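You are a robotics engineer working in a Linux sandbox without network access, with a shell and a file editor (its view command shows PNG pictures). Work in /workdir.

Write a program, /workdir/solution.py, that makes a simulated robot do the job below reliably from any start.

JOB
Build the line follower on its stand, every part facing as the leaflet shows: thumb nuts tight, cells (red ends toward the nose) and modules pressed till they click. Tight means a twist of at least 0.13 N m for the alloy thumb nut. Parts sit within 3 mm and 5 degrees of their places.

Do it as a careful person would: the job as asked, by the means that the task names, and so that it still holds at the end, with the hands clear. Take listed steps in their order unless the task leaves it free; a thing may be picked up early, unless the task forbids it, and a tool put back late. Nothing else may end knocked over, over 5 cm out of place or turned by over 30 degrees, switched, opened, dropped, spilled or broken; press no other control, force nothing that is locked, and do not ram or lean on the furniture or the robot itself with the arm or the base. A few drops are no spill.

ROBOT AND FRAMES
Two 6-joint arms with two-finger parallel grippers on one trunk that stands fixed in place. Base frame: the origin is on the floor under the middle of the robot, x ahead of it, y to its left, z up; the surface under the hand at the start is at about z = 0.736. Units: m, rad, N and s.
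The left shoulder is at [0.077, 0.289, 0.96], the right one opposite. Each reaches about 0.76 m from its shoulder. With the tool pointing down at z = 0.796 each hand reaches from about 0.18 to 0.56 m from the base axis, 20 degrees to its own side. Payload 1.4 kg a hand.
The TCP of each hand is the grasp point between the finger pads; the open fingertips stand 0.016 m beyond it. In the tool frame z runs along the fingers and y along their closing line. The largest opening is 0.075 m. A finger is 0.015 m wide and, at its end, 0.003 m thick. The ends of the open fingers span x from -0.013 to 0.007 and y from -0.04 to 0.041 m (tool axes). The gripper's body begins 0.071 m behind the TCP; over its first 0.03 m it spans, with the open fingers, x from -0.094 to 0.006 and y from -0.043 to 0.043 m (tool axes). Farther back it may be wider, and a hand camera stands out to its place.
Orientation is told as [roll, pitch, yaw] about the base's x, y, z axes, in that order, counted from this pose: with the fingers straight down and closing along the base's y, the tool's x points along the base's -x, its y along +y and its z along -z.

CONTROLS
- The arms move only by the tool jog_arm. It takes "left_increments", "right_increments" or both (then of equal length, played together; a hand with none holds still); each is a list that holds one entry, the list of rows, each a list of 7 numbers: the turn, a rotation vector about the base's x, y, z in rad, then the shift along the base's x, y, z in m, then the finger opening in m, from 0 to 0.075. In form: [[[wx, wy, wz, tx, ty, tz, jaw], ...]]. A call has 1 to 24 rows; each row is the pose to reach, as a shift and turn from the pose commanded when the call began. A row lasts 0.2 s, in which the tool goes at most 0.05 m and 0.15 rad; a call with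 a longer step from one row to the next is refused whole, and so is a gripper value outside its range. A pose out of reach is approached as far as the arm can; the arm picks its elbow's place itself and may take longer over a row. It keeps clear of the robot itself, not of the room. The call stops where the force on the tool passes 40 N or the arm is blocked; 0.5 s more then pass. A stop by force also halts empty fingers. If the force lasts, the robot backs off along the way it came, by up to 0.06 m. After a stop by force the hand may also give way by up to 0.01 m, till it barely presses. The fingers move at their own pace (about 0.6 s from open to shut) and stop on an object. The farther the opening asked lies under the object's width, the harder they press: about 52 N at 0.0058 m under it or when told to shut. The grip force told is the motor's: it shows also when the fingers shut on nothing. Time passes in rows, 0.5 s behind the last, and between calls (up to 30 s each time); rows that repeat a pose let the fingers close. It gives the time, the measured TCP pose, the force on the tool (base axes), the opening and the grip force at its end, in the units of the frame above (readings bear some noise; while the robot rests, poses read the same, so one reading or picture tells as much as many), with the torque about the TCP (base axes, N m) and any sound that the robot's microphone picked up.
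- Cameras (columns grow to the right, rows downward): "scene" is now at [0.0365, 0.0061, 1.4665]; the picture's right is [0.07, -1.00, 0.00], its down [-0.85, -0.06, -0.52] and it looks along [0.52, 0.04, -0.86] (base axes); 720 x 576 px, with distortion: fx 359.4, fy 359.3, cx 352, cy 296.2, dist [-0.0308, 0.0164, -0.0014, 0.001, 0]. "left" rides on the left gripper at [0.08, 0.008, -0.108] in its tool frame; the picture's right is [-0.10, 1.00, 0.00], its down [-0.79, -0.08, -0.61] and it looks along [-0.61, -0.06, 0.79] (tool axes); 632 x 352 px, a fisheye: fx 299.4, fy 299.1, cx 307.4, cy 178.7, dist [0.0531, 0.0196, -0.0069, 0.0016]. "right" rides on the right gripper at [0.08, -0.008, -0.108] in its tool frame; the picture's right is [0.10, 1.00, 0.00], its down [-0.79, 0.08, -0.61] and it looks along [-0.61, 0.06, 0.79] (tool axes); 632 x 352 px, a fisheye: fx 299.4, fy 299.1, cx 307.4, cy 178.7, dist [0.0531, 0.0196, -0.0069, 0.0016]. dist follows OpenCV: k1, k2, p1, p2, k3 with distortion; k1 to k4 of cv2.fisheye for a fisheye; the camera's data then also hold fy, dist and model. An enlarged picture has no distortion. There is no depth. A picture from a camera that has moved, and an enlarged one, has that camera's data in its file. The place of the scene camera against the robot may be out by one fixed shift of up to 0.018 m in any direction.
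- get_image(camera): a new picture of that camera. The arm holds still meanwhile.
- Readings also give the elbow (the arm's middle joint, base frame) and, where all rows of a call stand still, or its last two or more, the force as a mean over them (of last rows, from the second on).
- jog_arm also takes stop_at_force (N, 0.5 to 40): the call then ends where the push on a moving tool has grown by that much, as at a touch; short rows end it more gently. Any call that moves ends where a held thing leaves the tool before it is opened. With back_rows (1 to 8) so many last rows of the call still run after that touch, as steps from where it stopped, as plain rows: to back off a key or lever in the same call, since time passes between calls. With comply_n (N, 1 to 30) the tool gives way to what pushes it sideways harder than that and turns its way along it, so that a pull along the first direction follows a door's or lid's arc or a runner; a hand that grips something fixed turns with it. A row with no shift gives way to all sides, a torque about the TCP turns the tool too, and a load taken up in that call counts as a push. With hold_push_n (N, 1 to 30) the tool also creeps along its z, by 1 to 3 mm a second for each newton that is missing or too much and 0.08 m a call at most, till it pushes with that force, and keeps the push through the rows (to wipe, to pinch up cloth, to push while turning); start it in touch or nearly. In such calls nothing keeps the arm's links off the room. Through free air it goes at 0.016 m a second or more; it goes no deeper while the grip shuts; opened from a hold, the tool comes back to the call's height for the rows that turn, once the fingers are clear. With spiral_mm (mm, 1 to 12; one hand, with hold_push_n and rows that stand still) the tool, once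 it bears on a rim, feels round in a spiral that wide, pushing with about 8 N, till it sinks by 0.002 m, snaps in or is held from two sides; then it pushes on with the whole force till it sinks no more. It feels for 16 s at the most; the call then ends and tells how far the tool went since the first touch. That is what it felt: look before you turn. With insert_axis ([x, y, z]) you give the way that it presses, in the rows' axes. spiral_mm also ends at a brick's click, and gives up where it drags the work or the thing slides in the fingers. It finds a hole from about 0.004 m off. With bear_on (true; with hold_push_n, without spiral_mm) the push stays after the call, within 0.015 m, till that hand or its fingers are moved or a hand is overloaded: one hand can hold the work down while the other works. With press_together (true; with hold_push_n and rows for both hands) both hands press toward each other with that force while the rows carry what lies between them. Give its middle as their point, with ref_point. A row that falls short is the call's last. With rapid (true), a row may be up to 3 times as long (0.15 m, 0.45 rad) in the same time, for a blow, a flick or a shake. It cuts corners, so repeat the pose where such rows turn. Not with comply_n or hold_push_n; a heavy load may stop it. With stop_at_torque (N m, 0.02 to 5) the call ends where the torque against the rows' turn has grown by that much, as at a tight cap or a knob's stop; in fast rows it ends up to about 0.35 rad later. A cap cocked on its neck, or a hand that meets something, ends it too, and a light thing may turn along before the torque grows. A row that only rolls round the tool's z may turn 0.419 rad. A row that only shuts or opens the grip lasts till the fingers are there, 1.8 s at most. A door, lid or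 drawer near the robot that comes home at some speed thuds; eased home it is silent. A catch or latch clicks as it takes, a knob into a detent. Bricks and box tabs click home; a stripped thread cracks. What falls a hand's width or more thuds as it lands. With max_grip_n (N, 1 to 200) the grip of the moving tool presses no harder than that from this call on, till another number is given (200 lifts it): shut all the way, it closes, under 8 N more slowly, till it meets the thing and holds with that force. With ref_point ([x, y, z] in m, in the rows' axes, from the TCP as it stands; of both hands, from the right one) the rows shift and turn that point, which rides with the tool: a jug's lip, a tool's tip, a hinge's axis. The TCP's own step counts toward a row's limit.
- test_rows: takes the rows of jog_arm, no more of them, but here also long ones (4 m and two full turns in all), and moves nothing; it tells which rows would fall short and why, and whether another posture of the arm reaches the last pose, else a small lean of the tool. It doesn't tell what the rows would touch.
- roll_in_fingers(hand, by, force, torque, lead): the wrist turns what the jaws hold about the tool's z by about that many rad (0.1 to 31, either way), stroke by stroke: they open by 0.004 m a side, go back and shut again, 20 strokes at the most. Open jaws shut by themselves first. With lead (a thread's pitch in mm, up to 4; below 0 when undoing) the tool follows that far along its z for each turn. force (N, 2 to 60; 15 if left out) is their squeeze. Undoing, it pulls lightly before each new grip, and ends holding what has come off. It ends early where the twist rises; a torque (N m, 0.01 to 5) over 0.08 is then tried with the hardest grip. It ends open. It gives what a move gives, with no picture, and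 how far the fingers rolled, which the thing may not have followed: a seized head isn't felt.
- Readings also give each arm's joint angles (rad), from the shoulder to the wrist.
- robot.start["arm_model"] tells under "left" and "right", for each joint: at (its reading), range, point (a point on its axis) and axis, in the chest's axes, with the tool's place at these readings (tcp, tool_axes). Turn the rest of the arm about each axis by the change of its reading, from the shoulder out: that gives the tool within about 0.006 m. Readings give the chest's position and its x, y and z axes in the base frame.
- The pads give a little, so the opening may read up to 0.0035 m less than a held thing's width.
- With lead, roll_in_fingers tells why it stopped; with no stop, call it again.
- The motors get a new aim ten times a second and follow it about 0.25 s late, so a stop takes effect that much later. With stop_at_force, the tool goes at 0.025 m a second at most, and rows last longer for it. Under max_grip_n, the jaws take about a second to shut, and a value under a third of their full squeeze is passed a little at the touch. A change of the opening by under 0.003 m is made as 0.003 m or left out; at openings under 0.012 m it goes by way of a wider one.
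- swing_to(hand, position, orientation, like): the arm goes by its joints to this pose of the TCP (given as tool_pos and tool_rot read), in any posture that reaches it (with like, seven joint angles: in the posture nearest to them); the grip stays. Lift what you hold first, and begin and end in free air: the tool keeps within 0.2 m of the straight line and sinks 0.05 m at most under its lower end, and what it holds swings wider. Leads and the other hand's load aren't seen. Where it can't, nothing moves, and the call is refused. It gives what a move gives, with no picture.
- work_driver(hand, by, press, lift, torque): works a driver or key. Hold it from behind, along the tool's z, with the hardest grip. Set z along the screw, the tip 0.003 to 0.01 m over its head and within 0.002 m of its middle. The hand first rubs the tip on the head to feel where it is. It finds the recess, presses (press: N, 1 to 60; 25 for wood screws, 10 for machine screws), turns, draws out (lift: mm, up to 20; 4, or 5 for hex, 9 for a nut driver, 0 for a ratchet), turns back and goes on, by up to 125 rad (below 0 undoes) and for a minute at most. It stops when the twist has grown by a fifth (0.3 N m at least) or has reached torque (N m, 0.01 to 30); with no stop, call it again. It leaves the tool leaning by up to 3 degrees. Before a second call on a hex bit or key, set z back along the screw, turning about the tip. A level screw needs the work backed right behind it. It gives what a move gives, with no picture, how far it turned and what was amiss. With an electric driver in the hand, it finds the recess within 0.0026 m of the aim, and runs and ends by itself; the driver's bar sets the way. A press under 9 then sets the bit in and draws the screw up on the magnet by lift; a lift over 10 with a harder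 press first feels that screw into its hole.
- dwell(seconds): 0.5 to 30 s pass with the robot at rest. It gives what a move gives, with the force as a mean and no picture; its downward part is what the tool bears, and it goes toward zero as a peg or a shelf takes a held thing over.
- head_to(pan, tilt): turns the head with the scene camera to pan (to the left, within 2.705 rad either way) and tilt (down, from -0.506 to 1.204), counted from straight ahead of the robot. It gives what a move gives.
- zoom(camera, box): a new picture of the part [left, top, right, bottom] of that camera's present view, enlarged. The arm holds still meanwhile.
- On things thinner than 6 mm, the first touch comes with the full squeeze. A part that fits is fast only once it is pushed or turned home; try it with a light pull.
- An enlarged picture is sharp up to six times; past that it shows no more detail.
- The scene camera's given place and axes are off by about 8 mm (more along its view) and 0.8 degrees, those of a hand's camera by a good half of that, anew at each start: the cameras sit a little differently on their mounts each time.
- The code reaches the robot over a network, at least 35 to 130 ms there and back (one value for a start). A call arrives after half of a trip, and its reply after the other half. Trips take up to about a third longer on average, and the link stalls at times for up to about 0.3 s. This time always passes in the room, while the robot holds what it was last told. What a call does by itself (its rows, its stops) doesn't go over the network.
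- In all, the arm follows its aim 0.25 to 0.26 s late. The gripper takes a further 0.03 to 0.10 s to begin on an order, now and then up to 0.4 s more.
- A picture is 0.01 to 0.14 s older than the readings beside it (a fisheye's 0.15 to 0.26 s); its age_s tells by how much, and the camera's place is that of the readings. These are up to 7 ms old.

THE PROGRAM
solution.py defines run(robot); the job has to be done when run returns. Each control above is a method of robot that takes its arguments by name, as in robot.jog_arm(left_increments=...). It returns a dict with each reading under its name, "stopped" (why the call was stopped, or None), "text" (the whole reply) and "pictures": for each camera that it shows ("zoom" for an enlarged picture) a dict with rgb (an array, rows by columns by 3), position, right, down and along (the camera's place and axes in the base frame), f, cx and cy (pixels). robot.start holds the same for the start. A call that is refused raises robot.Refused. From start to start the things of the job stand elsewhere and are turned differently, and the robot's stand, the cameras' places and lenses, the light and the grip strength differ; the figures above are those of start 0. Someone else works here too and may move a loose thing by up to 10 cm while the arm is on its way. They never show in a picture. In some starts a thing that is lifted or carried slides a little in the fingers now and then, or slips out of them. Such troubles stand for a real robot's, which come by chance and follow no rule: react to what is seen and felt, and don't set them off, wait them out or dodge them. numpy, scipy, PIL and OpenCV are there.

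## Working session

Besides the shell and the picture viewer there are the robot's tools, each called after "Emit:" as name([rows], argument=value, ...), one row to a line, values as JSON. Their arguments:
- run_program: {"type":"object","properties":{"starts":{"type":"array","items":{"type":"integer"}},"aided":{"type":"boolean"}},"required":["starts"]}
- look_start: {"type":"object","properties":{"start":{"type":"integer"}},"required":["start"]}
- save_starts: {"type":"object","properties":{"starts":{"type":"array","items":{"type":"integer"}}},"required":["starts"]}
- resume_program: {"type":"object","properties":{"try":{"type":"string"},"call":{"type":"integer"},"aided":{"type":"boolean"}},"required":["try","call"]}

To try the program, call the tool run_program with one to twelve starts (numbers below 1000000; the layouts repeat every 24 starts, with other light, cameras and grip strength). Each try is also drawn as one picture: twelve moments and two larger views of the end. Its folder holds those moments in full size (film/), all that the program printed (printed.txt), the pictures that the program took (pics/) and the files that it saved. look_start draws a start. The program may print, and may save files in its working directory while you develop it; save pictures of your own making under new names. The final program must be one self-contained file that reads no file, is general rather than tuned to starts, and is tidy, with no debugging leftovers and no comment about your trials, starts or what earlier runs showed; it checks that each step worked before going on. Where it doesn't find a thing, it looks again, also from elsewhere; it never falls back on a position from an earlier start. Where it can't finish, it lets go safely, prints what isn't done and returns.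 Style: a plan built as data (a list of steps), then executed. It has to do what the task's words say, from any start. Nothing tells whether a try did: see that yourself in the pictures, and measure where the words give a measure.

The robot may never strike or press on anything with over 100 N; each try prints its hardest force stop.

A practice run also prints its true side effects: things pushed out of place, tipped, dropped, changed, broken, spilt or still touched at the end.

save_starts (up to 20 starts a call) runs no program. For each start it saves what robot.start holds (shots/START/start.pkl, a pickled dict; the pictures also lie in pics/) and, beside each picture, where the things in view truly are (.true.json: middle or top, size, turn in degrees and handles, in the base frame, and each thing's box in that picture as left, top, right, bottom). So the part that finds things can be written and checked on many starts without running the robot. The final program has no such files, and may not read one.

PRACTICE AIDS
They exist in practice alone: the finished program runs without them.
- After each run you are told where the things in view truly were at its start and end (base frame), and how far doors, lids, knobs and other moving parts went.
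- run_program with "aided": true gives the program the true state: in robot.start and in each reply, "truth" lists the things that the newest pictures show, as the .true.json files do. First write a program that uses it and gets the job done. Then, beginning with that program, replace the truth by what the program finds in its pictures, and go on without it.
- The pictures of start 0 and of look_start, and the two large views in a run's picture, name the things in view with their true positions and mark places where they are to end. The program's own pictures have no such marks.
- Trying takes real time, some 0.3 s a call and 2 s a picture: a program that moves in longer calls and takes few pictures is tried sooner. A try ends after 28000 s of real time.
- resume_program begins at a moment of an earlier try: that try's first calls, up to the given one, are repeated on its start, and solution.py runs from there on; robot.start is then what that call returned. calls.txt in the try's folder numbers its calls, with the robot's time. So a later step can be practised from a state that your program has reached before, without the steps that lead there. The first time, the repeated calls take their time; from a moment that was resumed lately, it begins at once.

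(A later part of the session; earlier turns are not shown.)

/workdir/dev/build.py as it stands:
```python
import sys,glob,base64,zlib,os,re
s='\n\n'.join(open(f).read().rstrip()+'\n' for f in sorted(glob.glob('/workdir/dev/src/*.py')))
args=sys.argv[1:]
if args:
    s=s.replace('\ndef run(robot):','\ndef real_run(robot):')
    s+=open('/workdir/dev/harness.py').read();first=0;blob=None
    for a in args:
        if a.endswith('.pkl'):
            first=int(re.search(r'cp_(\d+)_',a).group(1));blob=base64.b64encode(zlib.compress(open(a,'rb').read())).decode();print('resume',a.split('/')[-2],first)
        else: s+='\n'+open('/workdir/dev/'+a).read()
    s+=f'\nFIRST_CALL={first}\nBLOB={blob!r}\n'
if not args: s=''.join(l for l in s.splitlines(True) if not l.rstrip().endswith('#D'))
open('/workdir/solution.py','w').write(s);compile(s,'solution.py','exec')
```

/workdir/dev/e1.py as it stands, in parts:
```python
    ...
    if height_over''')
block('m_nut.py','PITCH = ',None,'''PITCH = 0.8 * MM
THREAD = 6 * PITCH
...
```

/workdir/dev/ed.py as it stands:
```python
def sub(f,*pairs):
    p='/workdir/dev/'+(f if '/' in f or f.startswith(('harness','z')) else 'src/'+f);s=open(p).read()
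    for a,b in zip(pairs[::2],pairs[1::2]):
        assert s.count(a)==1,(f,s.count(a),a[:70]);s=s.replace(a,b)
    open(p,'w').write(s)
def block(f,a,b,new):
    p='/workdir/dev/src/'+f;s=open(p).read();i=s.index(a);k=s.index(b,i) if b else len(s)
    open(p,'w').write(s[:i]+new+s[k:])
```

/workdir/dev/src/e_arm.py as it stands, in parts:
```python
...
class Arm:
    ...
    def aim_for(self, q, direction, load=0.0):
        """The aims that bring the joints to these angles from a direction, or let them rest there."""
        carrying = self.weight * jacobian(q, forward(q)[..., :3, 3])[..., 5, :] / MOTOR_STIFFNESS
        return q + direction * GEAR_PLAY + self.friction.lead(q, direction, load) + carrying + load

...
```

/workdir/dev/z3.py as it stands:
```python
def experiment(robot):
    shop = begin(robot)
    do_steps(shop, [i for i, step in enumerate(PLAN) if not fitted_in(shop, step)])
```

```bash
cd /workdir/dev; ./L 039 170 | grep -v nudge | head -90; ls ../runs/039*/cp*
```

```text
[137 232s] === STEP 2 clamp bar
[137 232s] start clamp bar 7.63 left width 18.0 34.0 skew 0.0 along [0. 0.17 -0.98] tip [0. -0.9 2.33] 37
[138 238s] travel right 16 to [323.02 -339.29 334.79] miss [0.14 0.21 -0.2 -0.55 -2.56 1.21] None
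[140 241s] travel left 11 to [-395.51 -24.29 57.37] miss [0.07 -0.11 -0.08 -1.51 -0.61 -2.72] None
[141 241s] look 0.73 279 [-0.11 -0.07 0.02 -0.18 -1.24 -0.37]
[142 241s] study [-394. -20. 15.] [('clam', 0, 2121, 1238, 0.9), ('clam', 0, 2121, 1238, 0.9)]
[142 241s] found off by [-0.29 0.07 0.02 0.19 0.68 -0.53]
[143 244s] at grip [-0.25 0.05 0.02 -2.27 -2.3 -2.15]
[147 249s] settled [0.7 0.04 0.09 -0.1 1.35 0.66] [0.39 1.57 -0.18]
[148 250s] gripped 16.7 of 18.0 45.1
[150 251s] look 0.53 108 [-0.78 -0.26 0.11 0.26 0.43 0.82]
[150 251s] held 0.83 [0.04 -0.06 0.04 -0.26 -0.07 -0.05]
[150 251s] stop 6.18 False [-70. -210. -8.98] tilt 0.0 along [-0.09 0.16 -0.98] 34.0
[151 256s] travel left 14 to [-70.3 -215.69 21.86] miss [-0.53 0.34 0. -1.57 -3.38 -4.82] None
[152 256s] look 0.87 381 [0.42 -0.06 -0.52 -0.45 -3.29 0.48]
[152 256s] held 0.98 [-0.06 -0.25 -0.06 0.01 0.1 0.06]
[153 258s] put down [0.01 -0.22 -0.14 -0.69 0.58 0.24] [-2.71 -4.02 1.03]
[155 260s] start clamp bar 2.12 right width 18.0 34.0 skew 0.0 along [-0.09 0.15 -0.98] tip [-0. -28.9 2.33] 37
[156 264s] travel left 14 to [-378.82 -254.08 335.31] miss [-0.05 0.05 -0.58 0.49 -3.21 -0.19] None
[158 269s] travel right 17 to [-50.85 -238.89 31.65] miss [-0.57 -0.55 -0.27 4.02 -2.04 -4.46] None
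[159 269s] look 0.86 297 [-0.08 -0.09 0.05 -1.48 -2.34 0.59]
[160 269s] study [-70.71 -209.42 -8.98] [('clam', 0, 2833, 1118, 0.96), ('clam', 0, 2833, 1118, 0.96), ('clam', 179, 2833, 1118, 0.96), ('clam', 90, 685, 410, 0.38)]
[160 269s] found off by [-0.22 -0.12 0.14 -0.58 1.7 0.29]
[161 272s] at grip [-0.17 -0.19 -0.31 1.29 -0.51 -0.3]
[163 274s] settled [-0.16 0.05 0.05 0.42 -0.19 -0.5] [-0.87 0.31 -0.3]
[164 276s] gripped 16.7 of 18.0 38.7
[166 277s] look 0.83 87 [-0.36 0.14 -0.14 2.95 -3.54 4.03]
[166 277s] held 0.87 [0.03 0.01 0.12 -0.29 0.06 -0.]
[166 277s] stop 0.19 True [114. 0. 51.8] tilt 0.0 along [-0. 0.17 -0.99] 34.0
[167 280s] travel right 10 to [117.47 -28.77 100.48] miss [0.29 -0.07 -0.76 3.41 3.54 1.61] None
[168 280s] look 0.85 574 [-0.05 -0.26 -0.26 -0.73 0.18 0.18]
[168 280s] held 0.86 [-0.01 -0.02 -0.01 -0.01 -0.02 0.03]
[170 283s] look 0.8 387 [0.12 0.06 0.26 -0.56 -0.24 -0.49]
[170 283s] held 0.88 [0.01 -0. -0.02 0.04 -0. -0.03]
[170 283s] line up [0.2 -0.01 -0.2 -0.72 2.08 3.95] [0.13 -0. -0.13 -0.69 1.68 1.98]
[174 288s] lined [-0.26 -0.16 0.23 -0.35 0.92 -0.46]
[175 290s] dipped [-0.1 0.07 -0.36 0.19 0.04 13.91] gate 17.2 [2.73 -4.77 0.37]
[176 290s] look 0.8 402 [0.02 0.03 0. -0.12 -0.21 0.3]
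[176 290s] held 0.86 [0.03 -0.35 -0.03 0.01 -0.01 -0.02]
[176 290s] seen [0.25 0.05 -0.33 0.08 -0.12 13.9]
[178 291s] look 0.82 426 [0. -0.04 -0.04 -0. 0.16 -0.]
[178 291s] held 0.84 [0. -0. 0. -0. -0.01 -0.01]
[178 291s] line up [0.08 0.05 0.34 0.06 -0.4 1.18] [0.05 0.03 0.22 0.26 -0.75 0.59]
[178 291s] lined [0.05 0.03 0.22 0.26 -0.75 0.59]
[179 293s] dipped [-0.39 -0.15 -0.34 -0.04 0.52 4.79] gate 6 [0.48 -1.79 2.09]
[180 293s] look 0.8 419 [-0.09 0.01 -0.02 -0.17 0.04 -0.46]
[180 293s] held 0.79 [-0.08 0.02 -0.03 -0.02 -0.02 0.02]
[180 293s] seen [-0.51 -0.09 -0.33 -0.05 0.35 4.45]
[182 298s] look 0.81 405 [-0.04 0.04 -0.11 0.67 0.02 0.65]
[182 298s] held 0.73 [0.01 -0.24 0.03 0.01 -0.01 0.02]
[182 298s] rubbed [0.33 0.05 -0.71 0.33 1.15 1.74]
[183 300s] down [0.04 0.06 -0.39 0.14 0.36 -0.32] [1.71 -4.86 1.07]
[186 302s] look 0.77 546 [0.11 -0.02 0.12 0.32 0.12 -0.1]
[186 302s] located clamp bar 0.86 [-0.08 -0.01 -0.28 0.43 0.02 -0.37]
[186 302s] TRUTH clamp [114. -1.4 51.5] y0 t0 chass [0.2 -0.6 37.5] y0 t0
[186 302s] done 2 70 s 49 calls
[186 302s] === STEP 3 nut on the clamp bar
[186 302s] start thumb nut 2.55 right width 17.8 33.8 skew 0.0 along [0.07 0.34 -0.94] tip [0.2 0.74 2.46] 1
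[187 306s] travel right 9 to [16.8 -209.63 33.67] miss [-0.31 -0.25 0.05 1.6 -2.51 -1.97] None
[188 306s] look 0.81 350 [0.03 0.03 0.2 -1.15 -0.76 -0.23]
[189 306s] study [16.12 -202.52 -5.86] [('thum', 0, 273, 272, 0.95), ('thum', 0, 273, 272, 0.95)]
[189 306s] found off by [-0.01 0.01 -2.38 0.31 0. -0.06]
[190 309s] at grip [-0.2 0.09 0.01 -0.05 -0.79 0.06]
[190 309s] settled [-0.2 0.09 0.01 -0.05 -0.79 0.06] [1.21 -1.59 3.49]
[191 310s] gripped 16.7 of 17.8 41.1
[193 312s] look 0.77 367 [0.13 0.05 0.16 2.38 1.97 -0.61]
[193 312s] held 0.96 [0.02 -0.17 -0.01 0.6 0.08 -0.01]
[193 312s] stop 0.75 True [114. 0. 60.8] tilt 0.0 along [-0.32 0.09 -0.94] 33.8
[194 315s] travel right 10 to [123.2 0.93 97.14] miss [-0. -0.16 -0.32 4.56 2.08 -1.97] None
[195 315s] look 0.73 589 [0.16 0. 0.01 0.38 -0.48 -0.58]
[195 315s] held 0.98 [-0.02 0.12 0. -0.05 0.03 0.02]
[197 317s] look 0.62 682 [-0.02 0.03 0.04 -0.45 -0.12 -0.05]
[197 317s] held 0.96 [0.02 -0.14 -0. 0.03 -0.02 -0.01]
[197 317s] line up [0.34 0.14 -0.11 0.05 2.48 3.54] [0.17 0.07 -0.04 0.52 2.74 1.77]
[202 324s] lined [-0.06 0.12 0.23 -0.21 -0.77 -0.06]
[203 325s] dipped [-0.23 -0.37 -0.69 0.12 0.92 5.49] gate 6.5 [1.64 -7.87 1.23]
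[204 325s] look 0.61 668 [0.05 0. 0.03 -0.05 -0.13 -0.11]
[204 325s] held 0.99 [0.03 -0.04 -0.02 -0.08 -0.02 0.01]
[204 325s] seen [-0.16 -0.32 -0.7 -0.04 0.78 5.38]
[206 330s] look 0.65 722 [0.12 0.01 -0.15 1.71 0.59 0.16]
[206 330s] held 0.98 [-0.03 0.03 0.02 0.05 0. -0.01]
[206 330s] rubbed [0.62 0.27 -0.7 -0.25 3.67 5.75]
[208 335s] look 0.63 691 [-0.01 -0.05 0.09 -1.3 -0.39 -0.14]
[208 335s] held 0.97 [0.01 -0.1 -0. -0.16 -0. -0.01]
[208 335s] rubbed [0.6 0.03 -0.6 -0.51 1.43 5.27]
[210 337s] look 0.65 746 [-0.09 0.05 0.05 0.07 -0.04 0.2]
[210 337s] held 0.97 [-0. 0.02 -0. 0.07 0.04 -0.02]
[210 337s] line up [-0.63 -0.06 0.59 -0.05 -1.72 -3.62] [-0.31 -0.03 0.2 -0.54 -1.31 -1.81]
[212 340s] lined [-0.12 -0. 0.26 -0.63 -0.3 -0.46]
[213 342s] dipped [-0.29 -0.13 -0.8 0.07 -0.6 5.36] gate 6.5 [0.68 -6.74 0.84]
../runs/039_start22/cp_0166_held.pkl
../runs/039_start22/cp_0186_after2.pkl
../runs/039_start22/cp_0193_held.pkl
```

```bash
cd /workdir/dev; ./L 039 170 | grep -v nudge | sed -n 91,125p; ./M 039 3 420 197 204 206 208 214 222
```

```text
[214 342s] look 0.62 666 [-0.07 -0.01 -0.05 0.07 0.07 -0.25]
[214 342s] held 0.98 [0. 0.06 -0. -0.07 -0.05 0.03]
[214 342s] seen [-0.39 -0.17 -0.84 -0.01 -0.62 5.2]
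[216 346s] look 0.62 669 [0.07 0. -0.04 0.32 -0.08 0.08]
[216 346s] held 1.0 [0. -0.02 0. -0.01 0.01 -0.01]
[216 346s] rubbed [0.21 0.26 -0.43 -0.91 0.26 3.32]
[217 348s] down [0. 0.08 -0.07 -0.4 -0.27 0.16] [1.5 -8.25 0.32]
[220 350s] look 0.67 858 [-0.15 0.05 0.02 -0.35 -0.05 0.05]
[220 350s] located thumb nut 0.97 [-0.24 0.02 -0.06 0.16 -0.25 -0.12]
[220 350s] spanner right 11 5 pace 1.45 along [-0.26 0. -0.97] tip [-0.33 0. 2.41] 29.8
[221 354s] travel right 9 to [117.34 -5.41 89.94] miss [-0.64 -0.11 -0.55 2.36 -1.73 -5.52] None
[222 354s] look 0.71 625 [0.05 0.15 0.27 -1.32 -0.29 -0.11]
[222 354s] located thumb nut 0.99 [-0.34 -0.05 0.02 0.19 -0.12 0.14]
Traceback (most recent call last):
 File "solution.py", line 2710, in run
 try: experiment(REC)
 ~~~~~~~~~~^^^^^
 File "solution.py", line 2747, in experiment
 do_steps(shop, [i for i, step in enumerate(PLAN) if not fitted_in(shop, step)])
 ~~~~~~~~^^^^^^^^^^^^^^^^^^^^^^^^^^^^^^^^^^^^^^^^^^^^^^^^^^^^^^^^^^^^^^^^^^^^^^^
 File "solution.py", line 2727, in do_steps
 if attempt(shop, partial(carry_out, step=step)):
 ~~~~~~~^^^^^^^^^^^^^^^^^^^^^^^^^^^^^^^^^^^^^
 File "solution.py", line 2609, in attempt
 return action(shop)
 File "solution.py", line 2582, in carry_out
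 if step.fastening == "screw" and not sits(shop, Spanner(shop, part, seat).tighten(), part, nearest_likeness(part.kind, seat, part.pose)):
 ~~~~~~~~~~~~~~~~~~~~~~~~~~~~~~~~~^^
 File "solution.py", line 2451, in tighten
 self.turn(min(self.last, (nut.thread / PITCH - 0.08) * 2 * np.pi / self.STEP), self.pace, rapid=True)
 ~~~~~~~~~^^^^^^^^^^^^^^^^^^^^^^^^^^^^^^^^^^^^^^^^^^^^^^^^^^^^^^^^^^^^^^^^^^^^^^^^^^^^^^^^^^^^^^^^^^^^
 File "solution.py", line 2419, in turn
 shutting = [hand.aim_for(hand.q, np.zeros(6))] * (hand.jaw != self.shut)
 ~~~~~~~~~~~~~~~~~~~~~~~~~~~~~~~~~~~~^~~~~~~~~~~~~~~~~~~~~~~~~
TypeError: can't multiply sequence by non-int of type 'numpy.bool'
```

View /workdir/pics/m1.png

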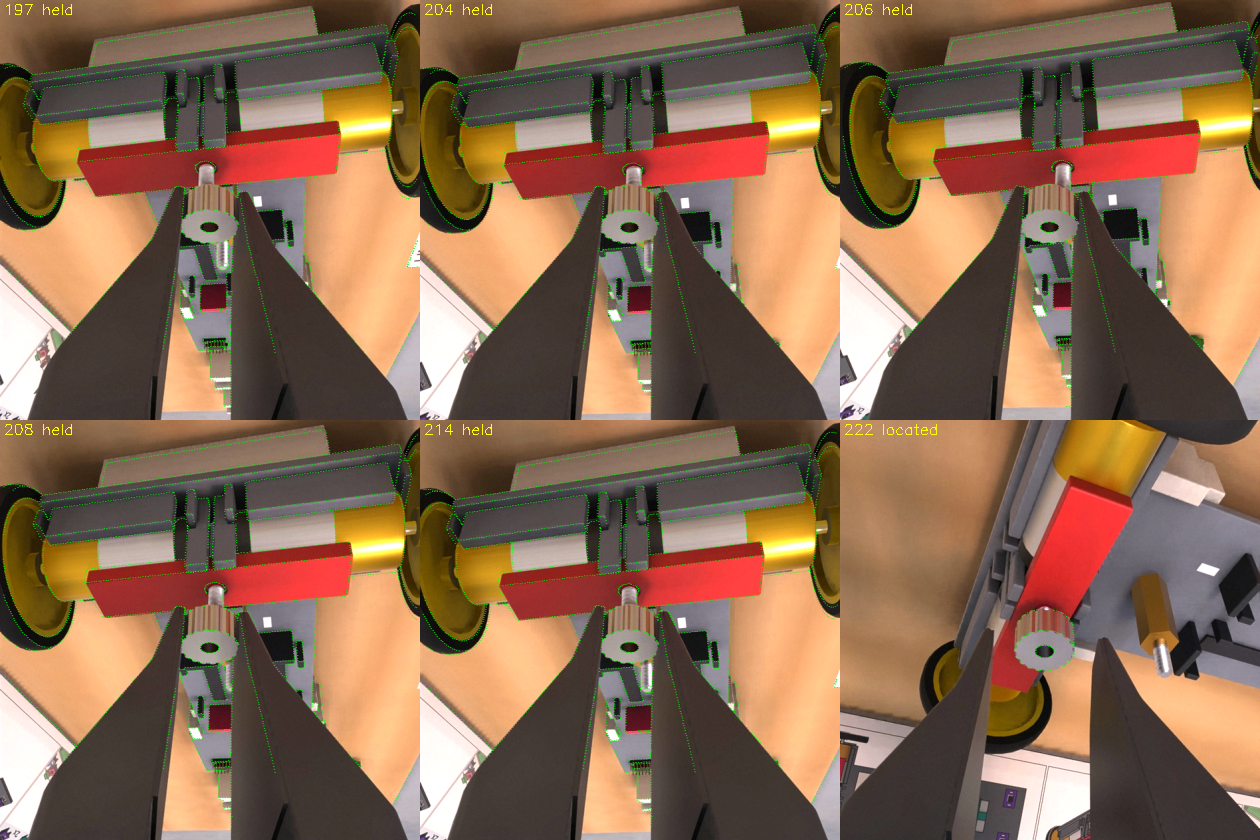

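```bash
cd /workdir/dev; cat src/c_kit.py; grep -h "gate 6.5" ../runs/03*/log.txt | cut -c1-120
```

```text
# ----------------------------------------------------------------------------
# The kit (mm). The board's frame has its origin under the middle of the chassis,
# x toward the tail, y away from the robot and z up from the board's top.
# ----------------------------------------------------------------------------

BOARD_LOW, BOARD_HIGH = np.array([-428.5, -129.8]) * MM, np.array([430.7, 359.2]) * MM
TABLE = -12 * MM
PLATE = 24
DECK_TOP = 57
SOCKET_BASE = 2.5
SOCKETS = {"line sensor": (11, 18), "range sensor": (11, 24), "buzzer": (11, 13),
           "driver": (15.2, 20), "controller": (15.2, 38)}
SIDES = (-1, 1)


def over_board(points):
    return np.all((points[..., :2] > BOARD_LOW) & (points[..., :2] < BOARD_HIGH), axis=-1)


def socket(kind, x, y, z):
    spacing, length = SOCKETS[kind]
    rows = [block(x + side * spacing / 2, y, 2.54, length, z, z + SOCKET_BASE, "black") for side in SIDES]
    return rows + [block(x, y, spacing - 3.7, 0.7 * length, z, z + 6, "black")]


def stud(x, low, high):
    return [rod("z", x, 0, 2.5, low, high - 0.8, "steel", sides=12),
            rod("z", x, 0, 2.5, high - 0.8, high, "white", sides=12, taper=0.68)]


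def chassis():
    z = PLATE
    pieces = [block(-98, 0, 72, 92, z - 4, z, "grey"), block(16, 0, 156, 72, z - 4, z, "grey"),
              block(114, 0, 40, 119.6, z - 4, z, "grey"), *socket("range sensor", -78.1, 0, z), *stud(114, z, 66)]
    for x in (-48, 72):
        pieces += [rod("z", x, 0, 6.55, z, 54, "brass", sides=6, phase=np.pi / 6), *stud(x, 54, 68)]
    for side in SIDES:
        y = 17.5 * side
        pieces += [*socket("line sensor", -114.1, 29 * side, z),
                   block(-22.6, y, 2.9, 15.8, z, z + 16.9, "red"), block(46.6, y, 2.9, 15.8, z, z + 16.9, "black"),
                   block(12, y, 50, 8, z, z + 1.9, "black"),
                   block(-32.3, y + 0.8, 8, 1.85, z, z + 0.2, "pink"), block(-32.3, y + 0.8, 1.85, 8, z, z + 0.2, "pink"),
                   block(114, 6.35 * side, 33.8, 2.4, z, z + 12.3, "grey"),
                   block(114, 60.9 * side, 33.8, 1.9, z, z + 7.5, "grey")]
        for other in SIDES:
            pieces += [block(x, y + 11.1 * other, 5.8, 2.8, z, z + 11.9, "black") for x in (-12, 36)]
            pieces += [block(114 + 15 * other, 34 * side, 3.9, 43.9, z, z + 14.3, "grey"),
                       block(114 + 11.25 * other, 4.3 * side, 3.3, 6.3, z, z + 30.8, "grey")]
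    return pieces


def leaflet():
    foot = np.array([157.5, 5.3])
    up, back = np.array([0.497, 0.868]) * 283, np.array([0.868, -0.497]) * 2
    return prism("x", [foot, foot + back, foot + back + up, foot + up], -209.2, 211, "white")


def bench():
    """The board with all that is fixed to it."""
    middle, size = (BOARD_LOW + BOARD_HIGH) / 2 / MM, (BOARD_HIGH - BOARD_LOW) / MM
    pieces = [block(*middle, *size, -12, 0, "wood"), block(0, 7, 1260, 785, -40, -12, "table", edges=False),
              leaflet(), block(1, -114, 120, 16, 0, 0.3, "white"),
              block(-72, 0, 76, 80, 0, PLATE - 4, "cream"), block(98, 0, 64, 80, 0, PLATE - 4, "cream")]
    for side in SIDES:
        pieces += [block(x, 39.8 * side, 17.4, 6.4, 0, 27.8, "cream") for x in (-52.9, 84.7)]
        pieces += [block(-394, -20 + 22 * side, 32, 7.8, 0, 12, "wood"), block(271.2 + 40 * side, 65, 8, 44, 0, 12, "wood")]
        pieces += [block(x + 15.7 * side, 24.8, 6.6, 43, 0, 26.7, "cream") for x in (-317.1, -217.1)]
        pieces += [block(x, -70 + 11.1 * side, 6, 2.8, 0, 6.2, "cream") for x in (-338.5, -298.5, -228.5, -188.5)]
    return pieces + [block(x, 24.8, 31, 43, 0, 20, "cream") for x in (-317.1, -217.1)]


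def drive_unit():
    """Its origin is on the axis at the motor's inner end; the wheel lies toward -y."""
    return [rod("y", 0, 0, 12.3, -4.5, 0, "black"), rod("y", 0, 0, 12.3, -30.4, -4.5, "white"),
            rod("y", 0, 0, 12.3, -50.6, -30.4, "yellow"), rod("y", 0, 0, 2, -57.5, -50.6, "steel", sides=8, edges=False),
            rod("y", 0, 0, 30.05, -61.5, -57.5, "black", sides=36, taper=0.962),
            rod("y", 0, 0, 30.05, -61.5, -65.5, "black", sides=36, taper=0.962),
            rod("y", 0, 0, 25, -65.52, -57.48, "yellow", sides=36)]


def clamp_bar():
    return [block(0, 0, 18, 84, 0, 6, "red"), rod("z", 0, 0, 3.3, -0.02, 6.02, "maroon", sides=16)]


def thumb_nut():
    return [rod("z", 0, 0, 8.75, 3, 12, "steel"), rod("z", 0, 0, 5.55, 0, 3, "steel"),
            rod("z", 0, 0, 2.75, -0.02, 12.02, "bore", sides=16)]


def cell():
    return [rod("x", 0, 0, 9, -23.6, 32.5, "green"), rod("x", 0, 0, 9, -31.3, -23.6, "red"),
            rod("x", 0, 0, 3.9, -33, -31.3, "steel", sides=12)]


def deck():
    return [block(0, 0, 148, 58, 0, 3, "white"), block(0, 0, 110, 20, 0.02, 1, "white", edges=False),
            *[rod("z", 60 * side, 0, 3.2, -0.02, 3.02, "bore", sides=16) for side in SIDES],
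            *socket("buzzer", -31, 0, 3), *socket("driver", -2, 0, 3), *socket("controller", 29, 0, 3),
            prism("z", [(-71.2, -20.8), (-62, -26.8), (-62, -14.8)], 3, 3.05, "red"),
            block(-55.5, -20.8, 13, 4.8, 3, 3.05, "red")]


def module(kind, width, length, colour):
    """A circuit board, 8.5 to 10.1 mm high, on two socket strips."""
    spacing, strip = SOCKETS[kind]
    return [block(0, 0, width, length, 8.5, 10.1, colour),
            *[block(side * spacing / 2, 0, 2.54, strip, 0, 8.5, "black") for side in SIDES]]


def line_sensor():
    return [*module("line sensor", 16, 24, "purple"), block(0, 0, 7, 9, 10.1, 14.1, "black"),
            *[block(0, 8.6 * side, 5, 2, 10.1, 11.3, "white") for side in SIDES]]


def controller():
    return [*module("controller", 18, 45, "blue"), block(0, 3.1, 8.6, 8.6, 10.1, 11.1, "black"),
            block(0, 14.4, 4, 3, 10.1, 12.1, "white"), block(0, -19.5, 8, 8, 10.1, 13.6, "steel")]


def driver():
    return [*module("driver", 20, 28, "red"), block(0, -4, 8, 7, 10.1, 11.2, "black"),
            block(0, 9.1, 16, 7, 10.1, 18, "green")]


def buzzer():
    return [*module("buzzer", 16, 16, "orange"), rod("z", 0, 0, 6, 10.1, 18.1, "black"),
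            rod("z", 0, 0, 1, 18.1, 18.2, "white", sides=8)]


def range_sensor():
    return [*module("range sensor", 16, 28, "teal"), block(3.9, 0, 1.6, 45, 10.1, 30.9, "teal"),
            *[rod("x", 13 * side, 20.5, 8, -8.2, 3.1, "steel") for side in SIDES]]


SOLIDS = {"drive unit": Solid(drive_unit()), "clamp bar": Solid(clamp_bar()), "thumb nut": Solid(thumb_nut()),
          "cell": Solid(cell()), "deck": Solid(deck()), "buzzer": Solid(buzzer()), "driver": Solid(driver()),
          "controller": Solid(controller()), "range sensor": Solid(range_sensor()), "line sensor": Solid(line_sensor())}
BENCH, CHASSIS = Solid(bench()), Solid(chassis())

# The parts that wait on rests of the bench, and where the rests hold them.
RESTS = [("drive unit", shift(-0.2171, 0.0504, 0.0325)), ("drive unit", shift(-0.3171, 0.0504, 0.0325)),
         ("clamp bar", shift(-0.394, -0.020, 0.012)), ("deck", shift(0.2712, 0.065, 0.012))]


LOOSE = ["cell"] * 2 + ["thumb nut"] * 3 + ["line sensor"] * 2 + ["buzzer", "driver", "controller", "range sensor"]
WEIGHTS = {"drive unit": 0.7, "cell": 0.45, "deck": 0.35}


def spins(axis, count):
    return frame(rot_axis(axis, np.arange(count) * 2 * np.pi / count))


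# The motions that leave a part looking and working the same.
SYMMETRIES = {kind: spins(2, 1) for kind in SOLIDS} | {
    "thumb nut": spins(2, 24), "cell": spins(0, 36), "drive unit": spins(1, 36),
    "line sensor": spins(2, 2), "buzzer": spins(2, 2),
    "clamp bar": np.vstack([spins(2, 2), spins(2, 2) @ frame(rot_y(np.pi), (0, 0, 0.006))])}


@cache
def stances(kind):
    """The turns in which a part can lie on a flat top, each with whether it lies there firmly."""
    solid = SOLIDS[kind]
    masses = [ConvexHull(piece.corners).volume for piece in solid.pieces]
    corners = solid.corners - np.average([piece.corners.mean(0) for piece in solid.pieces], axis=0, weights=masses)
    around = rot_z(np.arange(24) * np.pi / 12)
    slack = (0.12 if len(SYMMETRIES[kind]) > 4 else 0.01) * MM
    downs, found = [], []
    for down in sorted(ConvexHull(corners).equations[:, :3], key=lambda down: np.max(corners @ down)):
        R = rot_between(down, -UP)
        heights = [-np.min(corners @ R.T @ (around @ rot_x(tip)[2]).T, axis=0).max() for tip in np.arange(21) * DEG]
        known = any(np.max(SYMMETRIES[kind][:, :3, :3] @ other @ down) > np.cos(9 * DEG) for other in downs)
        if not known and min(heights[:9]) > heights[0] - slack:
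            downs.append(down)
            found.append((R, min(heights) > heights[0] - slack))
    return found


def headings(kind, R, spacing):
    """A stance turned about the vertical in even steps, as far as that makes a difference."""
    same = sum(norm(R @ S[:3, :3] @ R.T @ UP - UP) < 0.01 for S in SYMMETRIES[kind])
    return rot_z(np.arange(0, 2 * np.pi / same - 0.01, spacing)) @ R


def settled(kind, R):
    """The turn that a part takes on when it is left to itself on a flat top."""
    ups = np.array([S[:3, :3] @ stance[2] for stance, _ in stances(kind) for S in SYMMETRIES[kind]])
    return rot_between(R @ ups[np.argmax(ups @ R[2])], UP) @ R


# Sections of a finger: z, the span of x, and the span of y outward from the pad (tool axes).
FINGER = [(16, -4.5, 3, 0.5, 2.3), (14.7, -6, 6.2, -0.05, 2.75), (-12, -28, 6.2, 0.45, 7.55),
          (-26.3, -40, 6.4, 1.5, 13.35), (-47.7, -62.7, 6.6, 2.8, 22.1), (-53.8, -86, 6.6, 3.75, 24.8),
          (-62.8, -93.6, 6.6, 5, 24.6)]


def gripper(opening):
    """The fingers and the body of a hand; only the front of the fingers has edges to be fitted."""
    def ring(side, z, x0, x1, y0, y1):
        return [(x, side * (y + opening / MM / 2), z) for x, y in ((x0, y0), (x1, y0), (x1, y1), (x0, y1))]
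    return Solid([Piece(np.array(ring(side, *a) + ring(side, *b)) * MM, "finger", edges=b[0] > -50)
                  for side in SIDES for a, b in zip(FINGER, FINGER[1:])]
                 + [block(-45, 0, 96, 96, -100, -58, "finger", edges=False),
                    block(-44, 0, 62, 62, -200, -100, "finger", edges=False)])


[356 591s]   dipped [-0.31  0.13 -1.1  -0.16 -0.9   0.39] gate 6.5 [-0.15  1.02  3.7 ]
[355 590s]   dipped [-0.59  0.14 -1.04 -0.1  -0.78  0.42] gate 6.5 [0.5  1.34 4.8 ]
[347 579s]   dipped [-0.42  0.24 -1.53  0.78 -0.56 -0.01] gate 6.5 [0.16 1.08 4.4 ]
[398 693s]   dipped [ 0.14 -0.04  0.36 -0.46  1.64  0.77] gate 6.5 [-2.97  2.46  5.94]
[318 473s]   dipped [-1.08 -0.27 -0.24 -0.04 -0.04  1.36] gate 6.5 [ 0.14 -8.59  1.43]
[203 325s]   dipped [-0.23 -0.37 -0.69  0.12  0.92  5.49] gate 6.5 [ 1.64 -7.87  1.23]
[213 342s]   dipped [-0.29 -0.13 -0.8   0.07 -0.6   5.36] gate 6.5 [ 0.68 -6.74  0.84]
```

```bash
cd /workdir/dev; python - <<'E'
from ed import *
sub('m_nut.py',"[hand.aim_for(hand.q, np.zeros(6))] * (hand.jaw != self.shut)","[hand.aim_for(hand.q, np.zeros(6))] if hand.jaw != self.shut else []")
E
python build.py z2.py z3.py ../runs/039_start22/cp_0193_held.pkl
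```

```text
resume 039_start22 193
```

Emit:
resume_program(try="039_start22", call=193, aided=true)

```text
start 22: the program ran to its end; ended at 1167 s after 498 calls; force stops 0; side effects: none; picture: runs/040_start22/film.png
truly, at the start (base frame, m): drive unit middle [0.503, 0.325, 0.786], turned -83.0 degrees; drive unit middle [0.515, 0.226, 0.786], turned -83.0 degrees; clamp bar middle [0.457, 0.397, 0.768], turned -83.0 degrees; upper deck middle [0.622, -0.253, 0.77], turned -83.0 degrees; lithium cell middle [0.378, 0.373, 0.763], turned 111.0 degrees; line sensor middle [0.471, -0.175, 0.761], turned -83.0 degrees; lithium cell middle [0.428, 0.207, 0.763], turned -83.0 degrees; line sensor middle [0.497, -0.472, 0.749], turned 124.0 degrees; alloy thumb nut middle [0.659, -0.065, 0.759], turned -131.0 degrees; alloy thumb nut middle [0.711, -0.223, 0.759], turned 149.0 degrees; alloy thumb nut middle [0.325, -0.032, 0.747], turned 124.0 degrees; controller board middle [0.569, -0.452, 0.748], turned -53.0 degrees; driver module middle [0.413, -0.065, 0.763], turned 1.0 degrees; buzzer module middle [0.679, -0.393, 0.763], turned -94.0 degrees; range sensor middle [0.382, -0.203, 0.75], turned -119.0 degrees; robot chassis middle [0.524, 0.008, 0.791], turned -83.0 degrees
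truly, at the end (base frame, m): drive unit middle [0.578, -0.1, 0.79], turned 96.0 degrees; drive unit middle [0.497, -0.109, 0.79], turned -83.0 degrees; clamp bar middle [0.537, -0.105, 0.805], turned -81.0 degrees; upper deck middle [0.526, -0.002, 0.812], turned -83.0 degrees; lithium cell middle [0.508, -0.005, 0.789], turned -83.0 degrees; line sensor middle [0.471, -0.175, 0.761], turned -83.0 degrees; lithium cell middle [0.543, -0.001, 0.789], turned -84.0 degrees; line sensor middle [0.497, -0.472, 0.749], turned 124.0 degrees; alloy thumb nut middle [0.537, -0.105, 0.814], turned 82.0 degrees; alloy thumb nut middle [0.519, 0.056, 0.816], turned 122.0 degrees; alloy thumb nut middle [0.332, -0.031, 0.747], turned 124.0 degrees; controller board middle [0.569, -0.452, 0.748], turned -53.0 degrees; driver module middle [0.413, -0.064, 0.763], turned 1.0 degrees; buzzer module middle [0.679, -0.393, 0.763], turned -94.0 degrees; range sensor middle [0.382, -0.203, 0.75], turned -119.0 degrees
TROUBLE the cell does not go into its seat
TROUBLE the cell does not go into its seat
TROUBLE no thumb nut is to be found
TROUBLE no thumb nut is to be found
TROUBLE no thumb nut is to be found
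TROUBLE no thumb nut is to be found
FAILED at step 8
calls 691 sim 1167 real 1629
```

```bash
cd /workdir/dev; ./L 040 150 | grep -E "STEP|done|stroke|spanner|TROUBLE|TRUTH|SOUND" | head -90
```

```text
[193 312s] === STEP 3 nut on the clamp bar
[215 339s] spanner right 11 5 pace 1.45 along [-0.26 0. -0.97] tip [-0.33 0. 2.41] 29.8
[221 351s] stroke [-0.13 1.82 2.66] 0.03 10.04 4.8 gap 16.7 21.5 twist 0.03 [-0.22 0.26 1.08 0.38 -2.08]
[223 357s] stroke [-1.07 1.32 2.09] -0.03 10.04 4.47 gap 16.7 21.6 twist 0.1 [0.05 -0.15 1.77 0.99 1.27]
[228 367s] stroke [-0.79 2.86 4.] 0.1 10.05 4.13 gap 16.0 16.8 twist 0.02 [0.13 -0.2 1.48 1.49 3.14]
[231 374s] stroke [-0.4 2.44 0.49] 0.07 10.04 3.8 gap 16.7 20.8 twist 0.06 [0.18 -0.05 1.6 1.14 0.93]
[233 380s] stroke [-0.91 1.47 0.44] -0.03 10.03 3.47 gap 16.7 21.3 twist 0.04 [-0.06 -0.12 1.72 1.15 0.07]
[236 388s] stroke [-0.34 2.61 0.72] -0.03 10.04 3.13 gap 16.3 17.7 twist -0.01 [0.05 0.14 0.7 0.38 -0.29]
[238 394s] stroke [-1.03 0.65 0.12] -0.03 10.04 2.8 gap 16.7 17.1 twist 0.06 [0.11 -0.19 1.71 0.8 -0.31]
[240 400s] stroke [-0.37 1.94 0.23] -0.03 10.04 2.46 gap 16.7 21.5 twist 0.05 [-0.09 -0.04 1.01 0.45 -1.45]
[242 406s] stroke [0.19 1.52 0.9] -0.03 10.03 2.12 gap 16.3 17.8 twist 0.06 [0.04 -0.05 0.79 0.86 0.42]
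[245 413s] stroke [-0.37 3.27 0.83] -0.03 10.04 1.79 gap 16.7 17.3 twist 0.02 [0.13 0.11 0.66 0.91 1.46]
[247 419s] stroke [0.13 1.68 0.62] -0.03 10.04 1.45 gap 16.7 21.9 twist 0.02 [-0. -0.07 0.69 0.35 0.34]
[249 425s] stroke [-1.27 1.87 1.33] -0.04 10.04 1.12 gap 16.0 16.6 twist 0.02 [0.08 -0.23 2.15 0.88 0.98]
[251 431s] stroke [-1.26 0.89 0.8] -0.03 10.05 0.78 gap 16.7 21.0 twist -0.01 [0.07 -0.07 1.5 1.33 0.37]
[253 438s] stroke [-0.78 1.3 0.82] -0.03 10.04 0.45 gap 16.7 21.5 twist 0.02 [-0.1 0.07 0.77 1.01 0.54]
[256 449s] stroke [-0.52 2.43 0.14] -0.03 10.05 0.11 gap 16.0 36.4 twist -0.01 [0.09 0.05 1.3 1.66 -0.46]
[258 458s] stroke [0.03 1.73 -0.28] -0.03 9.94 0.0 gap 16.7 58.1 twist 0.24 [-0.43 0.1 1.18 0.24 0.12]
[261 463s] stroke [0.23 2.61 1.01] 4.97 5.24 0.0 gap 16.0 36.6 twist 0.21 [0.14 0.39 -1.07 1.18 0.79]
[262 465s] stroke [0.23 2.61 1.01] 5.24 5.44 0.0 gap 16.0 36.8 twist 0.32 [0.18 0.24 -1.11 1.32 0.53]
[263 466s] stroke [0.23 2.61 1.01] 5.44 5.64 0.0 gap 16.0 36.7 twist 0.33 [0.15 0.15 -0.99 0.96 0.72]
[266 470s] stroke [-0.5 1.54 0.62] 4.99 5.29 0.0 gap 16.0 34.9 twist 0.06 [0.16 0.49 -0.96 1.65 0.65]
[267 471s] stroke [-0.5 1.54 0.62] 5.29 5.53 0.0 gap 16.0 34.3 twist 0.21 [-0.03 0.21 -0.65 1.17 0.59]
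[268 472s] stroke [-0.5 1.54 0.62] 5.53 5.72 0.0 gap 16.0 35.9 twist 0.35 [0.07 0.18 -0.62 1.32 0.65]
[272 476s] TRUTH thumb [114.1 -0.4 60.5] y164 t0 chass [0.2 -0.6 37.5] y0 t0
[272 476s] done 3 164 s 79 calls
[272 476s] === STEP 4 far cell
[378 626s] TROUBLE the cell does not go into its seat
[453 749s] TROUBLE the cell does not go into its seat
[525 864s] SOUND heard: snap None
[529 870s] TRUTH cell [11.5 17.1 35.5] y0 t25 chass [0.2 -0.6 37.5] y0 t0
[529 870s] done 4 394 s 257 calls
[529 870s] === STEP 5 near cell
[558 918s] SOUND heard: snap None
[562 924s] TRUTH cell [12.2 -18.2 35.5] y0 t16 cell [11.5 17.1 35.5] y0 t25 chass [0.2 -0.6 37.5] y0 t0
[562 924s] done 5 54 s 33 calls
[562 924s] === STEP 6 upper deck
[585 955s] TRUTH deck [12.4 -0.1 58.5] y0 t0 chass [0.2 -0.6 37.5] y0 t0
[585 955s] done 6 31 s 23 calls
[585 955s] === STEP 7 front nut on the deck
[607 991s] spanner left 8 3 pace 1.45 along [-0.07 0.25 -0.97] tip [-0.08 0.32 2.41] 29.8
[616 1010s] stroke [-1.92 -2.01 -2.18] -0.02 7.04 4.8 gap 17.1 22.7 twist 0.02 [0.37 -0.19 0.52 0.67 1.16]
[620 1017s] stroke [-2.94 -1.3 -2.75] -0.04 7.03 4.56 gap 16.3 17.1 twist 0.04 [0.35 0.06 0.35 0.26 -1.36]
[623 1024s] stroke [-1.43 -2.88 -3.4] -0.03 7.03 4.33 gap 16.7 22.6 twist 0.03 [0.24 -0.23 0.88 0.32 -0.68]
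[625 1029s] stroke [-1.08 -1.27 -1.85] -0.04 7.03 4.09 gap 16.7 17.0 twist 0.04 [0.26 0.1 0.59 0.44 -2.05]
[629 1037s] stroke [-1.33 -1.04 -2.54] -0.13 7.04 3.86 gap 16.0 14.9 twist 0.03 [0.42 -0.31 1.19 0.19 3.05]
[632 1044s] stroke [-1.76 -2.3 -2.85] -0.04 7.04 3.62 gap 17.1 17.8 twist 0.0 [0.19 -0.33 2.87 0.27 1.55]
[634 1049s] stroke [-1.87 -1.89 -1.4] -0.04 7.03 3.38 gap 16.7 19.7 twist 0.04 [0.12 0.22 0.31 0.01 -2.33]
[637 1055s] stroke [-1.15 -1.67 -2.57] -0.09 7.03 3.15 gap 16.3 14.5 twist 0.02 [0.35 -0.32 1.53 0.35 1.41]
[642 1064s] stroke [-2.45 -2.89 -2.2] -0.04 7.04 2.91 gap 17.1 22.7 twist 0.06 [0.23 -0.15 1.25 0.07 -2.41]
[645 1071s] stroke [-2.08 -2.34 -1.85] -0.04 7.05 2.67 gap 16.7 15.8 twist 0.01 [0.36 -0.2 1.97 0.29 -1.8]
[648 1077s] stroke [-2.31 -1.15 -1.67] -0.04 7.04 2.44 gap 16.3 15.4 twist 0.02 [0.03 -0.07 1.68 0.33 -1.83]
[651 1084s] stroke [-2.22 -1.88 -2.2] -0.04 7.05 2.2 gap 16.7 22.1 twist 0.0 [0.01 -0.31 2.49 0.31 -2.09]
[653 1089s] stroke [-1.36 -1.26 -1.19] -0.04 7.04 1.97 gap 16.7 16.9 twist 0.04 [0.21 -0.09 0.75 0.25 -1.49]
[655 1094s] stroke [-1.73 -1.51 -1.89] -0.04 7.02 1.73 gap 16.3 16.4 twist 0.06 [-0.01 0.19 0.26 0.25 -1.89]
[657 1100s] stroke [-1.43 -0.9 -0.77] -0.03 7.03 1.49 gap 17.1 22.0 twist 0.03 [0.34 -0.08 0.77 0.32 -0.92]
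[660 1106s] stroke [-2.35 -2.31 -1.31] -0.03 7.03 1.26 gap 16.7 21.2 twist 0.04 [0.26 -0.23 1.66 0.18 -1.31]
[663 1112s] stroke [-2.31 -1.1 -1.04] -0.03 7.03 1.02 gap 16.3 16.3 twist 0.01 [0.17 -0.04 0.56 0.34 -1.16]
[666 1119s] stroke [-2.82 -2.7 -0.72] -0.04 7.05 0.79 gap 16.7 22.2 twist -0.02 [0.23 -0.31 1.59 0.13 -0.14]
[668 1124s] stroke [-1.81 -1.7 -0.53] -0.04 7.03 0.55 gap 16.7 21.7 twist 0.06 [-0.01 -0.07 0.44 0.09 -0.42]
[670 1129s] stroke [-2. -2.14 -0.42] -0.03 7.02 0.32 gap 16.3 16.1 twist 0.03 [0.13 0.18 -0.19 0.34 -0.34]
[672 1138s] stroke [-1.14 -1.52 -0.08] -0.03 6.88 0.08 gap 16.0 58.1 twist 0.4 [0.04 -0.15 0.36 0.84 -0.01]
[675 1143s] stroke [-1.32 -2.57 1.23] 2.96 3.27 0.0 gap 16.3 39.2 twist 0.08 [-0. 0.12 0.03 -1.36 1.18]
[676 1144s] stroke [-1.32 -2.57 1.23] 3.27 3.57 0.0 gap 16.0 36.7 twist 0.15 [0.14 0.14 0.41 -0.84 1.36]
[677 1146s] stroke [-1.32 -2.57 1.23] 3.57 3.8 0.0 gap 16.0 36.7 twist 0.24 [0.17 -0.09 1.1 -0.51 1.65]
[680 1150s] stroke [-1.35 -2.07 2.1] 2.99 3.3 0.0 gap 16.3 39.0 twist 0.05 [-0.25 0.18 -0.6 -2.21 1.8]
[681 1151s] stroke [-1.35 -2.07 2.1] 3.3 3.6 0.0 gap 16.0 36.4 twist 0.1 [0.01 0.15 -0.14 -1.41 1.84]
[682 1152s] stroke [-1.35 -2.07 2.1] 3.6 3.84 0.0 gap 16.0 36.9 twist 0.27 [0.03 0.06 0.59 -1.06 1.79]
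[688 1160s] TRUTH thumb [114. -1.4 60.5] y165 t0 thumb [-48. 0.2 62.5] y205 t0 chass [-0.7 -0.5 37.5] y0 t0
[688 1160s] done 7 205 s 103 calls
[688 1160s] === STEP 8 rear nut on the deck
[688 1160s] TROUBLE no thumb nut is to be found
[688 1160s] TROUBLE no thumb nut is to be found
[688 1160s] TROUBLE no thumb nut is to be found
[688 1160s] TROUBLE no thumb nut is to be found
```

```bash
cd /workdir/dev; ./L 040 150 | awk '/STEP 4/,/STEP 5/' | grep -E "start|stop|dipped|seen|rubbed|TROUBLE|gripped|pressed|down|slide" | head -70; ./L 038 400 | grep PARTS
```

```text
[272 476s] start cell 3.61 left width 18.0 34.0 skew 0.0 along [0.46 0.05 -0.89] tip [0.38 0.46 -2.62] 1
[281 491s] gripped 16.7 of 18.0 42.4
[283 493s] stop 1.93 True [12. 17.5 35.] tilt 0.0 along [0.49 0.15 -0.86] 34.0
[288 501s] dipped [-0.1 0.33 0.07 -0.83 1.27 12.41] gate 15 [-1.74 -3.53 1.04]
[299 514s] dipped [-0.81 0.35 0.09 -0.88 -0.78 7.45] gate 9 [-2.85 -5.22 1.31]
[300 514s] seen [-0.86 0.32 -0. -0.82 -0.71 7.64]
[302 518s] rubbed [0.24 -0.1 0.02 -0.72 0.16 7.72]
[304 523s] rubbed [0.29 -0.16 -0.27 -0.75 0.07 7.63]
[317 539s] dipped [-0.51 -0.22 0.05 -0.43 -1.18 8.91] gate 9 [-0.41 -1.68 1.17]
[318 539s] seen [-0.61 -0.13 0.22 -0.64 -1.54 8.65]
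[320 544s] rubbed [-0.08 0.11 -0.18 -0.81 0.24 7.96]
[322 548s] rubbed [0.1 -0.05 -0.15 -0.81 0.05 7.76]
[335 565s] dipped [0.81 -1.2 -0.34 3.11 2.7 14.27] gate 9 [-6.27 -8.45 3.05]
[336 565s] seen [0.87 -1.66 -0.36 3. 2.64 14.69]
[338 570s] rubbed [1.89 -3.05 -0.62 4.55 8.1 14.02]
[340 574s] rubbed [0.26 0.52 -0.12 -1.02 0.06 7.39]
[355 591s] dipped [-0.26 0.38 0.62 -0.57 1.94 7.28] gate 9 [-2.48 -5.47 2.]
[356 591s] seen [-0.42 0.23 0.76 -1.02 2.19 7.34]
[358 596s] rubbed [-0.19 0.02 -0.22 -1.03 0.17 7.85]
[360 600s] rubbed [0.19 -0.11 -0.14 -1. 0.33 7.78]
[373 616s] dipped [-1.11 0.06 0.2 1.38 1.75 13.28] gate 9 [-3.03 -5.81 2.3]
[374 616s] seen [-1.08 -1.74 -0.14 -0.33 3.03 13.78]
[376 621s] rubbed [-0.03 0.45 0.08 -0.95 0.12 8.16]
[378 626s] rubbed [-0.24 0.06 0.32 -1.09 0.1 7.74]
[378 626s] TROUBLE the cell does not go into its seat
[378 626s] stop 6.72 False [20. -230. -3.03] tilt 7.5 along [0.44 0.04 -0.9] 34.0
[381 640s] put down [0.49 -0.69 0.21 2.58 3.34 2.36] [-3.56 -2.72 1.94]
[384 643s] start cell 3.2 right width 18.0 34.0 skew 0.0 along [-0.17 0.04 -0.98] tip [0.55 0.46 -2.6] 1
[394 660s] gripped 17.1 of 18.0 41.3
[396 661s] stop 1.61 True [12. 17.5 35.] tilt 10.0 along [-0.18 0.34 -0.92] 28.0
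[402 670s] dipped [-0.28 0.15 -0.46 -0.39 1.02 15.49] gate 15 [2.35 -3.84 1.76]
[403 670s] seen [-0.28 0.12 -0.58 -0.72 1.19 15.51]
[405 674s] rubbed [-0.11 0.3 -0.35 -2.12 1.36 13.62]
[409 680s] dipped [-0.72 0.6 -0.13 0.23 -0.44 9.33] gate 9 [1.3 -4.1 0.66]
[410 680s] seen [-0.72 0.64 -0.12 -0.01 -0.22 9.52]
[412 684s] rubbed [0.53 0.59 -0.24 -0.09 2.17 8.9]
[414 689s] rubbed [0.81 0.48 -0.94 -1.82 2.63 10.17]
[419 695s] dipped [-0.77 0.08 0.02 -0.06 0.01 8.29] gate 9 [3.6 -5.89 0.44]
[420 695s] seen [-0.83 1. 0.19 -0.18 -0.09 7.61]
[422 699s] rubbed [0.26 -0.02 -0.25 -0.23 0.13 7.6]
[424 704s] rubbed [0.62 0.39 -0.01 -1.96 1.24 10.24]
[428 709s] dipped [0.49 -1.05 -0.75 0.5 -0.28 8.18] gate 9 [0.77 -1.93 1.88]
[429 709s] seen [0.48 -0.1 -0.51 0.26 -0.28 8.03]
[431 714s] rubbed [0.11 -0.03 -0.15 -0.23 0.15 7.53]
[433 718s] rubbed [0.51 -0.27 -0.49 -0.22 0.21 7.27]
[437 724s] dipped [-0.76 -0.47 -0.38 0.17 -0.39 7.88] gate 9 [2. -4.19 1.36]
[438 724s] seen [-0.78 0.48 -0.12 -0.18 -0.57 7.64]
[440 728s] rubbed [0.04 0.09 -0.08 -0.22 0.14 7.39]
[442 733s] rubbed [0.52 0.03 -0.53 -0.2 -0.02 7.52]
[448 740s] dipped [-0.18 -0.44 -0.1 0.62 -0.03 7.44] gate 9 [2.82 -5.7 0.85]
[449 740s] seen [-0.23 0.64 0.01 -0.18 0.09 7.34]
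[451 745s] rubbed [-0.17 -0.01 -0.13 -0.22 0.13 7.44]
[453 749s] rubbed [0.37 0.37 -0.31 -0.21 0.02 7.45]
[453 749s] TROUBLE the cell does not go into its seat
[453 749s] stop 6.5 False [20. -230. -3.03] tilt 7.5 along [-0.15 0.04 -0.99] 34.0
[456 763s] put down [0.15 -0.21 -0.05 -0.65 -0.13 0.58] [-0.19 -0.71 2.49]
[459 766s] start cell 3.2 right width 18.0 34.0 skew 0.0 along [-0.17 0.04 -0.98] tip [0.55 0.46 -2.6] 1
[468 777s] gripped 17.1 of 18.0 40.5
[470 778s] stop 1.88 True [12. 17.5 35.] tilt 10.0 along [-0.17 0.34 -0.93] 28.0
[476 787s] dipped [0.08 0.04 -0.72 -1.05 1.55 17.29] gate 15 [1.09 0.66 1.61]
[477 787s] seen [0.03 0. -0.74 -1.18 1.26 17.11]
[479 792s] rubbed [0.61 0.34 -0.33 -1.46 1.99 15.97]
[481 796s] rubbed [0.16 -0.1 -0.26 -0.48 -0.69 12.92]
[484 800s] dipped [0.03 -0.6 -0.03 0.24 -0.17 7.68] gate 9 [2.2 -5.01 0.55]
[485 800s] seen [-0.02 0.53 0.36 -0.31 -0.22 7.55]
[487 804s] rubbed [0.49 0.32 -0.09 -0.32 0.71 7.54]
[489 808s] rubbed [0.28 0.1 -0.48 -0.33 -0.04 7.57]
[493 814s] dipped [-0.64 0.02 0.16 0.11 -0.2 7.92] gate 9 [2.63 -5.58 1.05]
[494 814s] seen [-0.69 1.02 0.37 -0.3 -0.36 7.38]
[496 818s] rubbed [0.98 -0.4 -0.43 -2.31 3.24 10.12]
[51 90s] PARTS rang [192. -167. -4.] line [176. -75. 7.] driv [59. -119. 9.] cont [463. -11. -6.] line [474. -86. -5.] thum [252. 157. 6.] thum [89. 125. 6.] cell [-211. -72. 10.] cell [-380. -101. 9.] buzz [417. 105. 9.] thum [16. -203. -6.] LOST
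```

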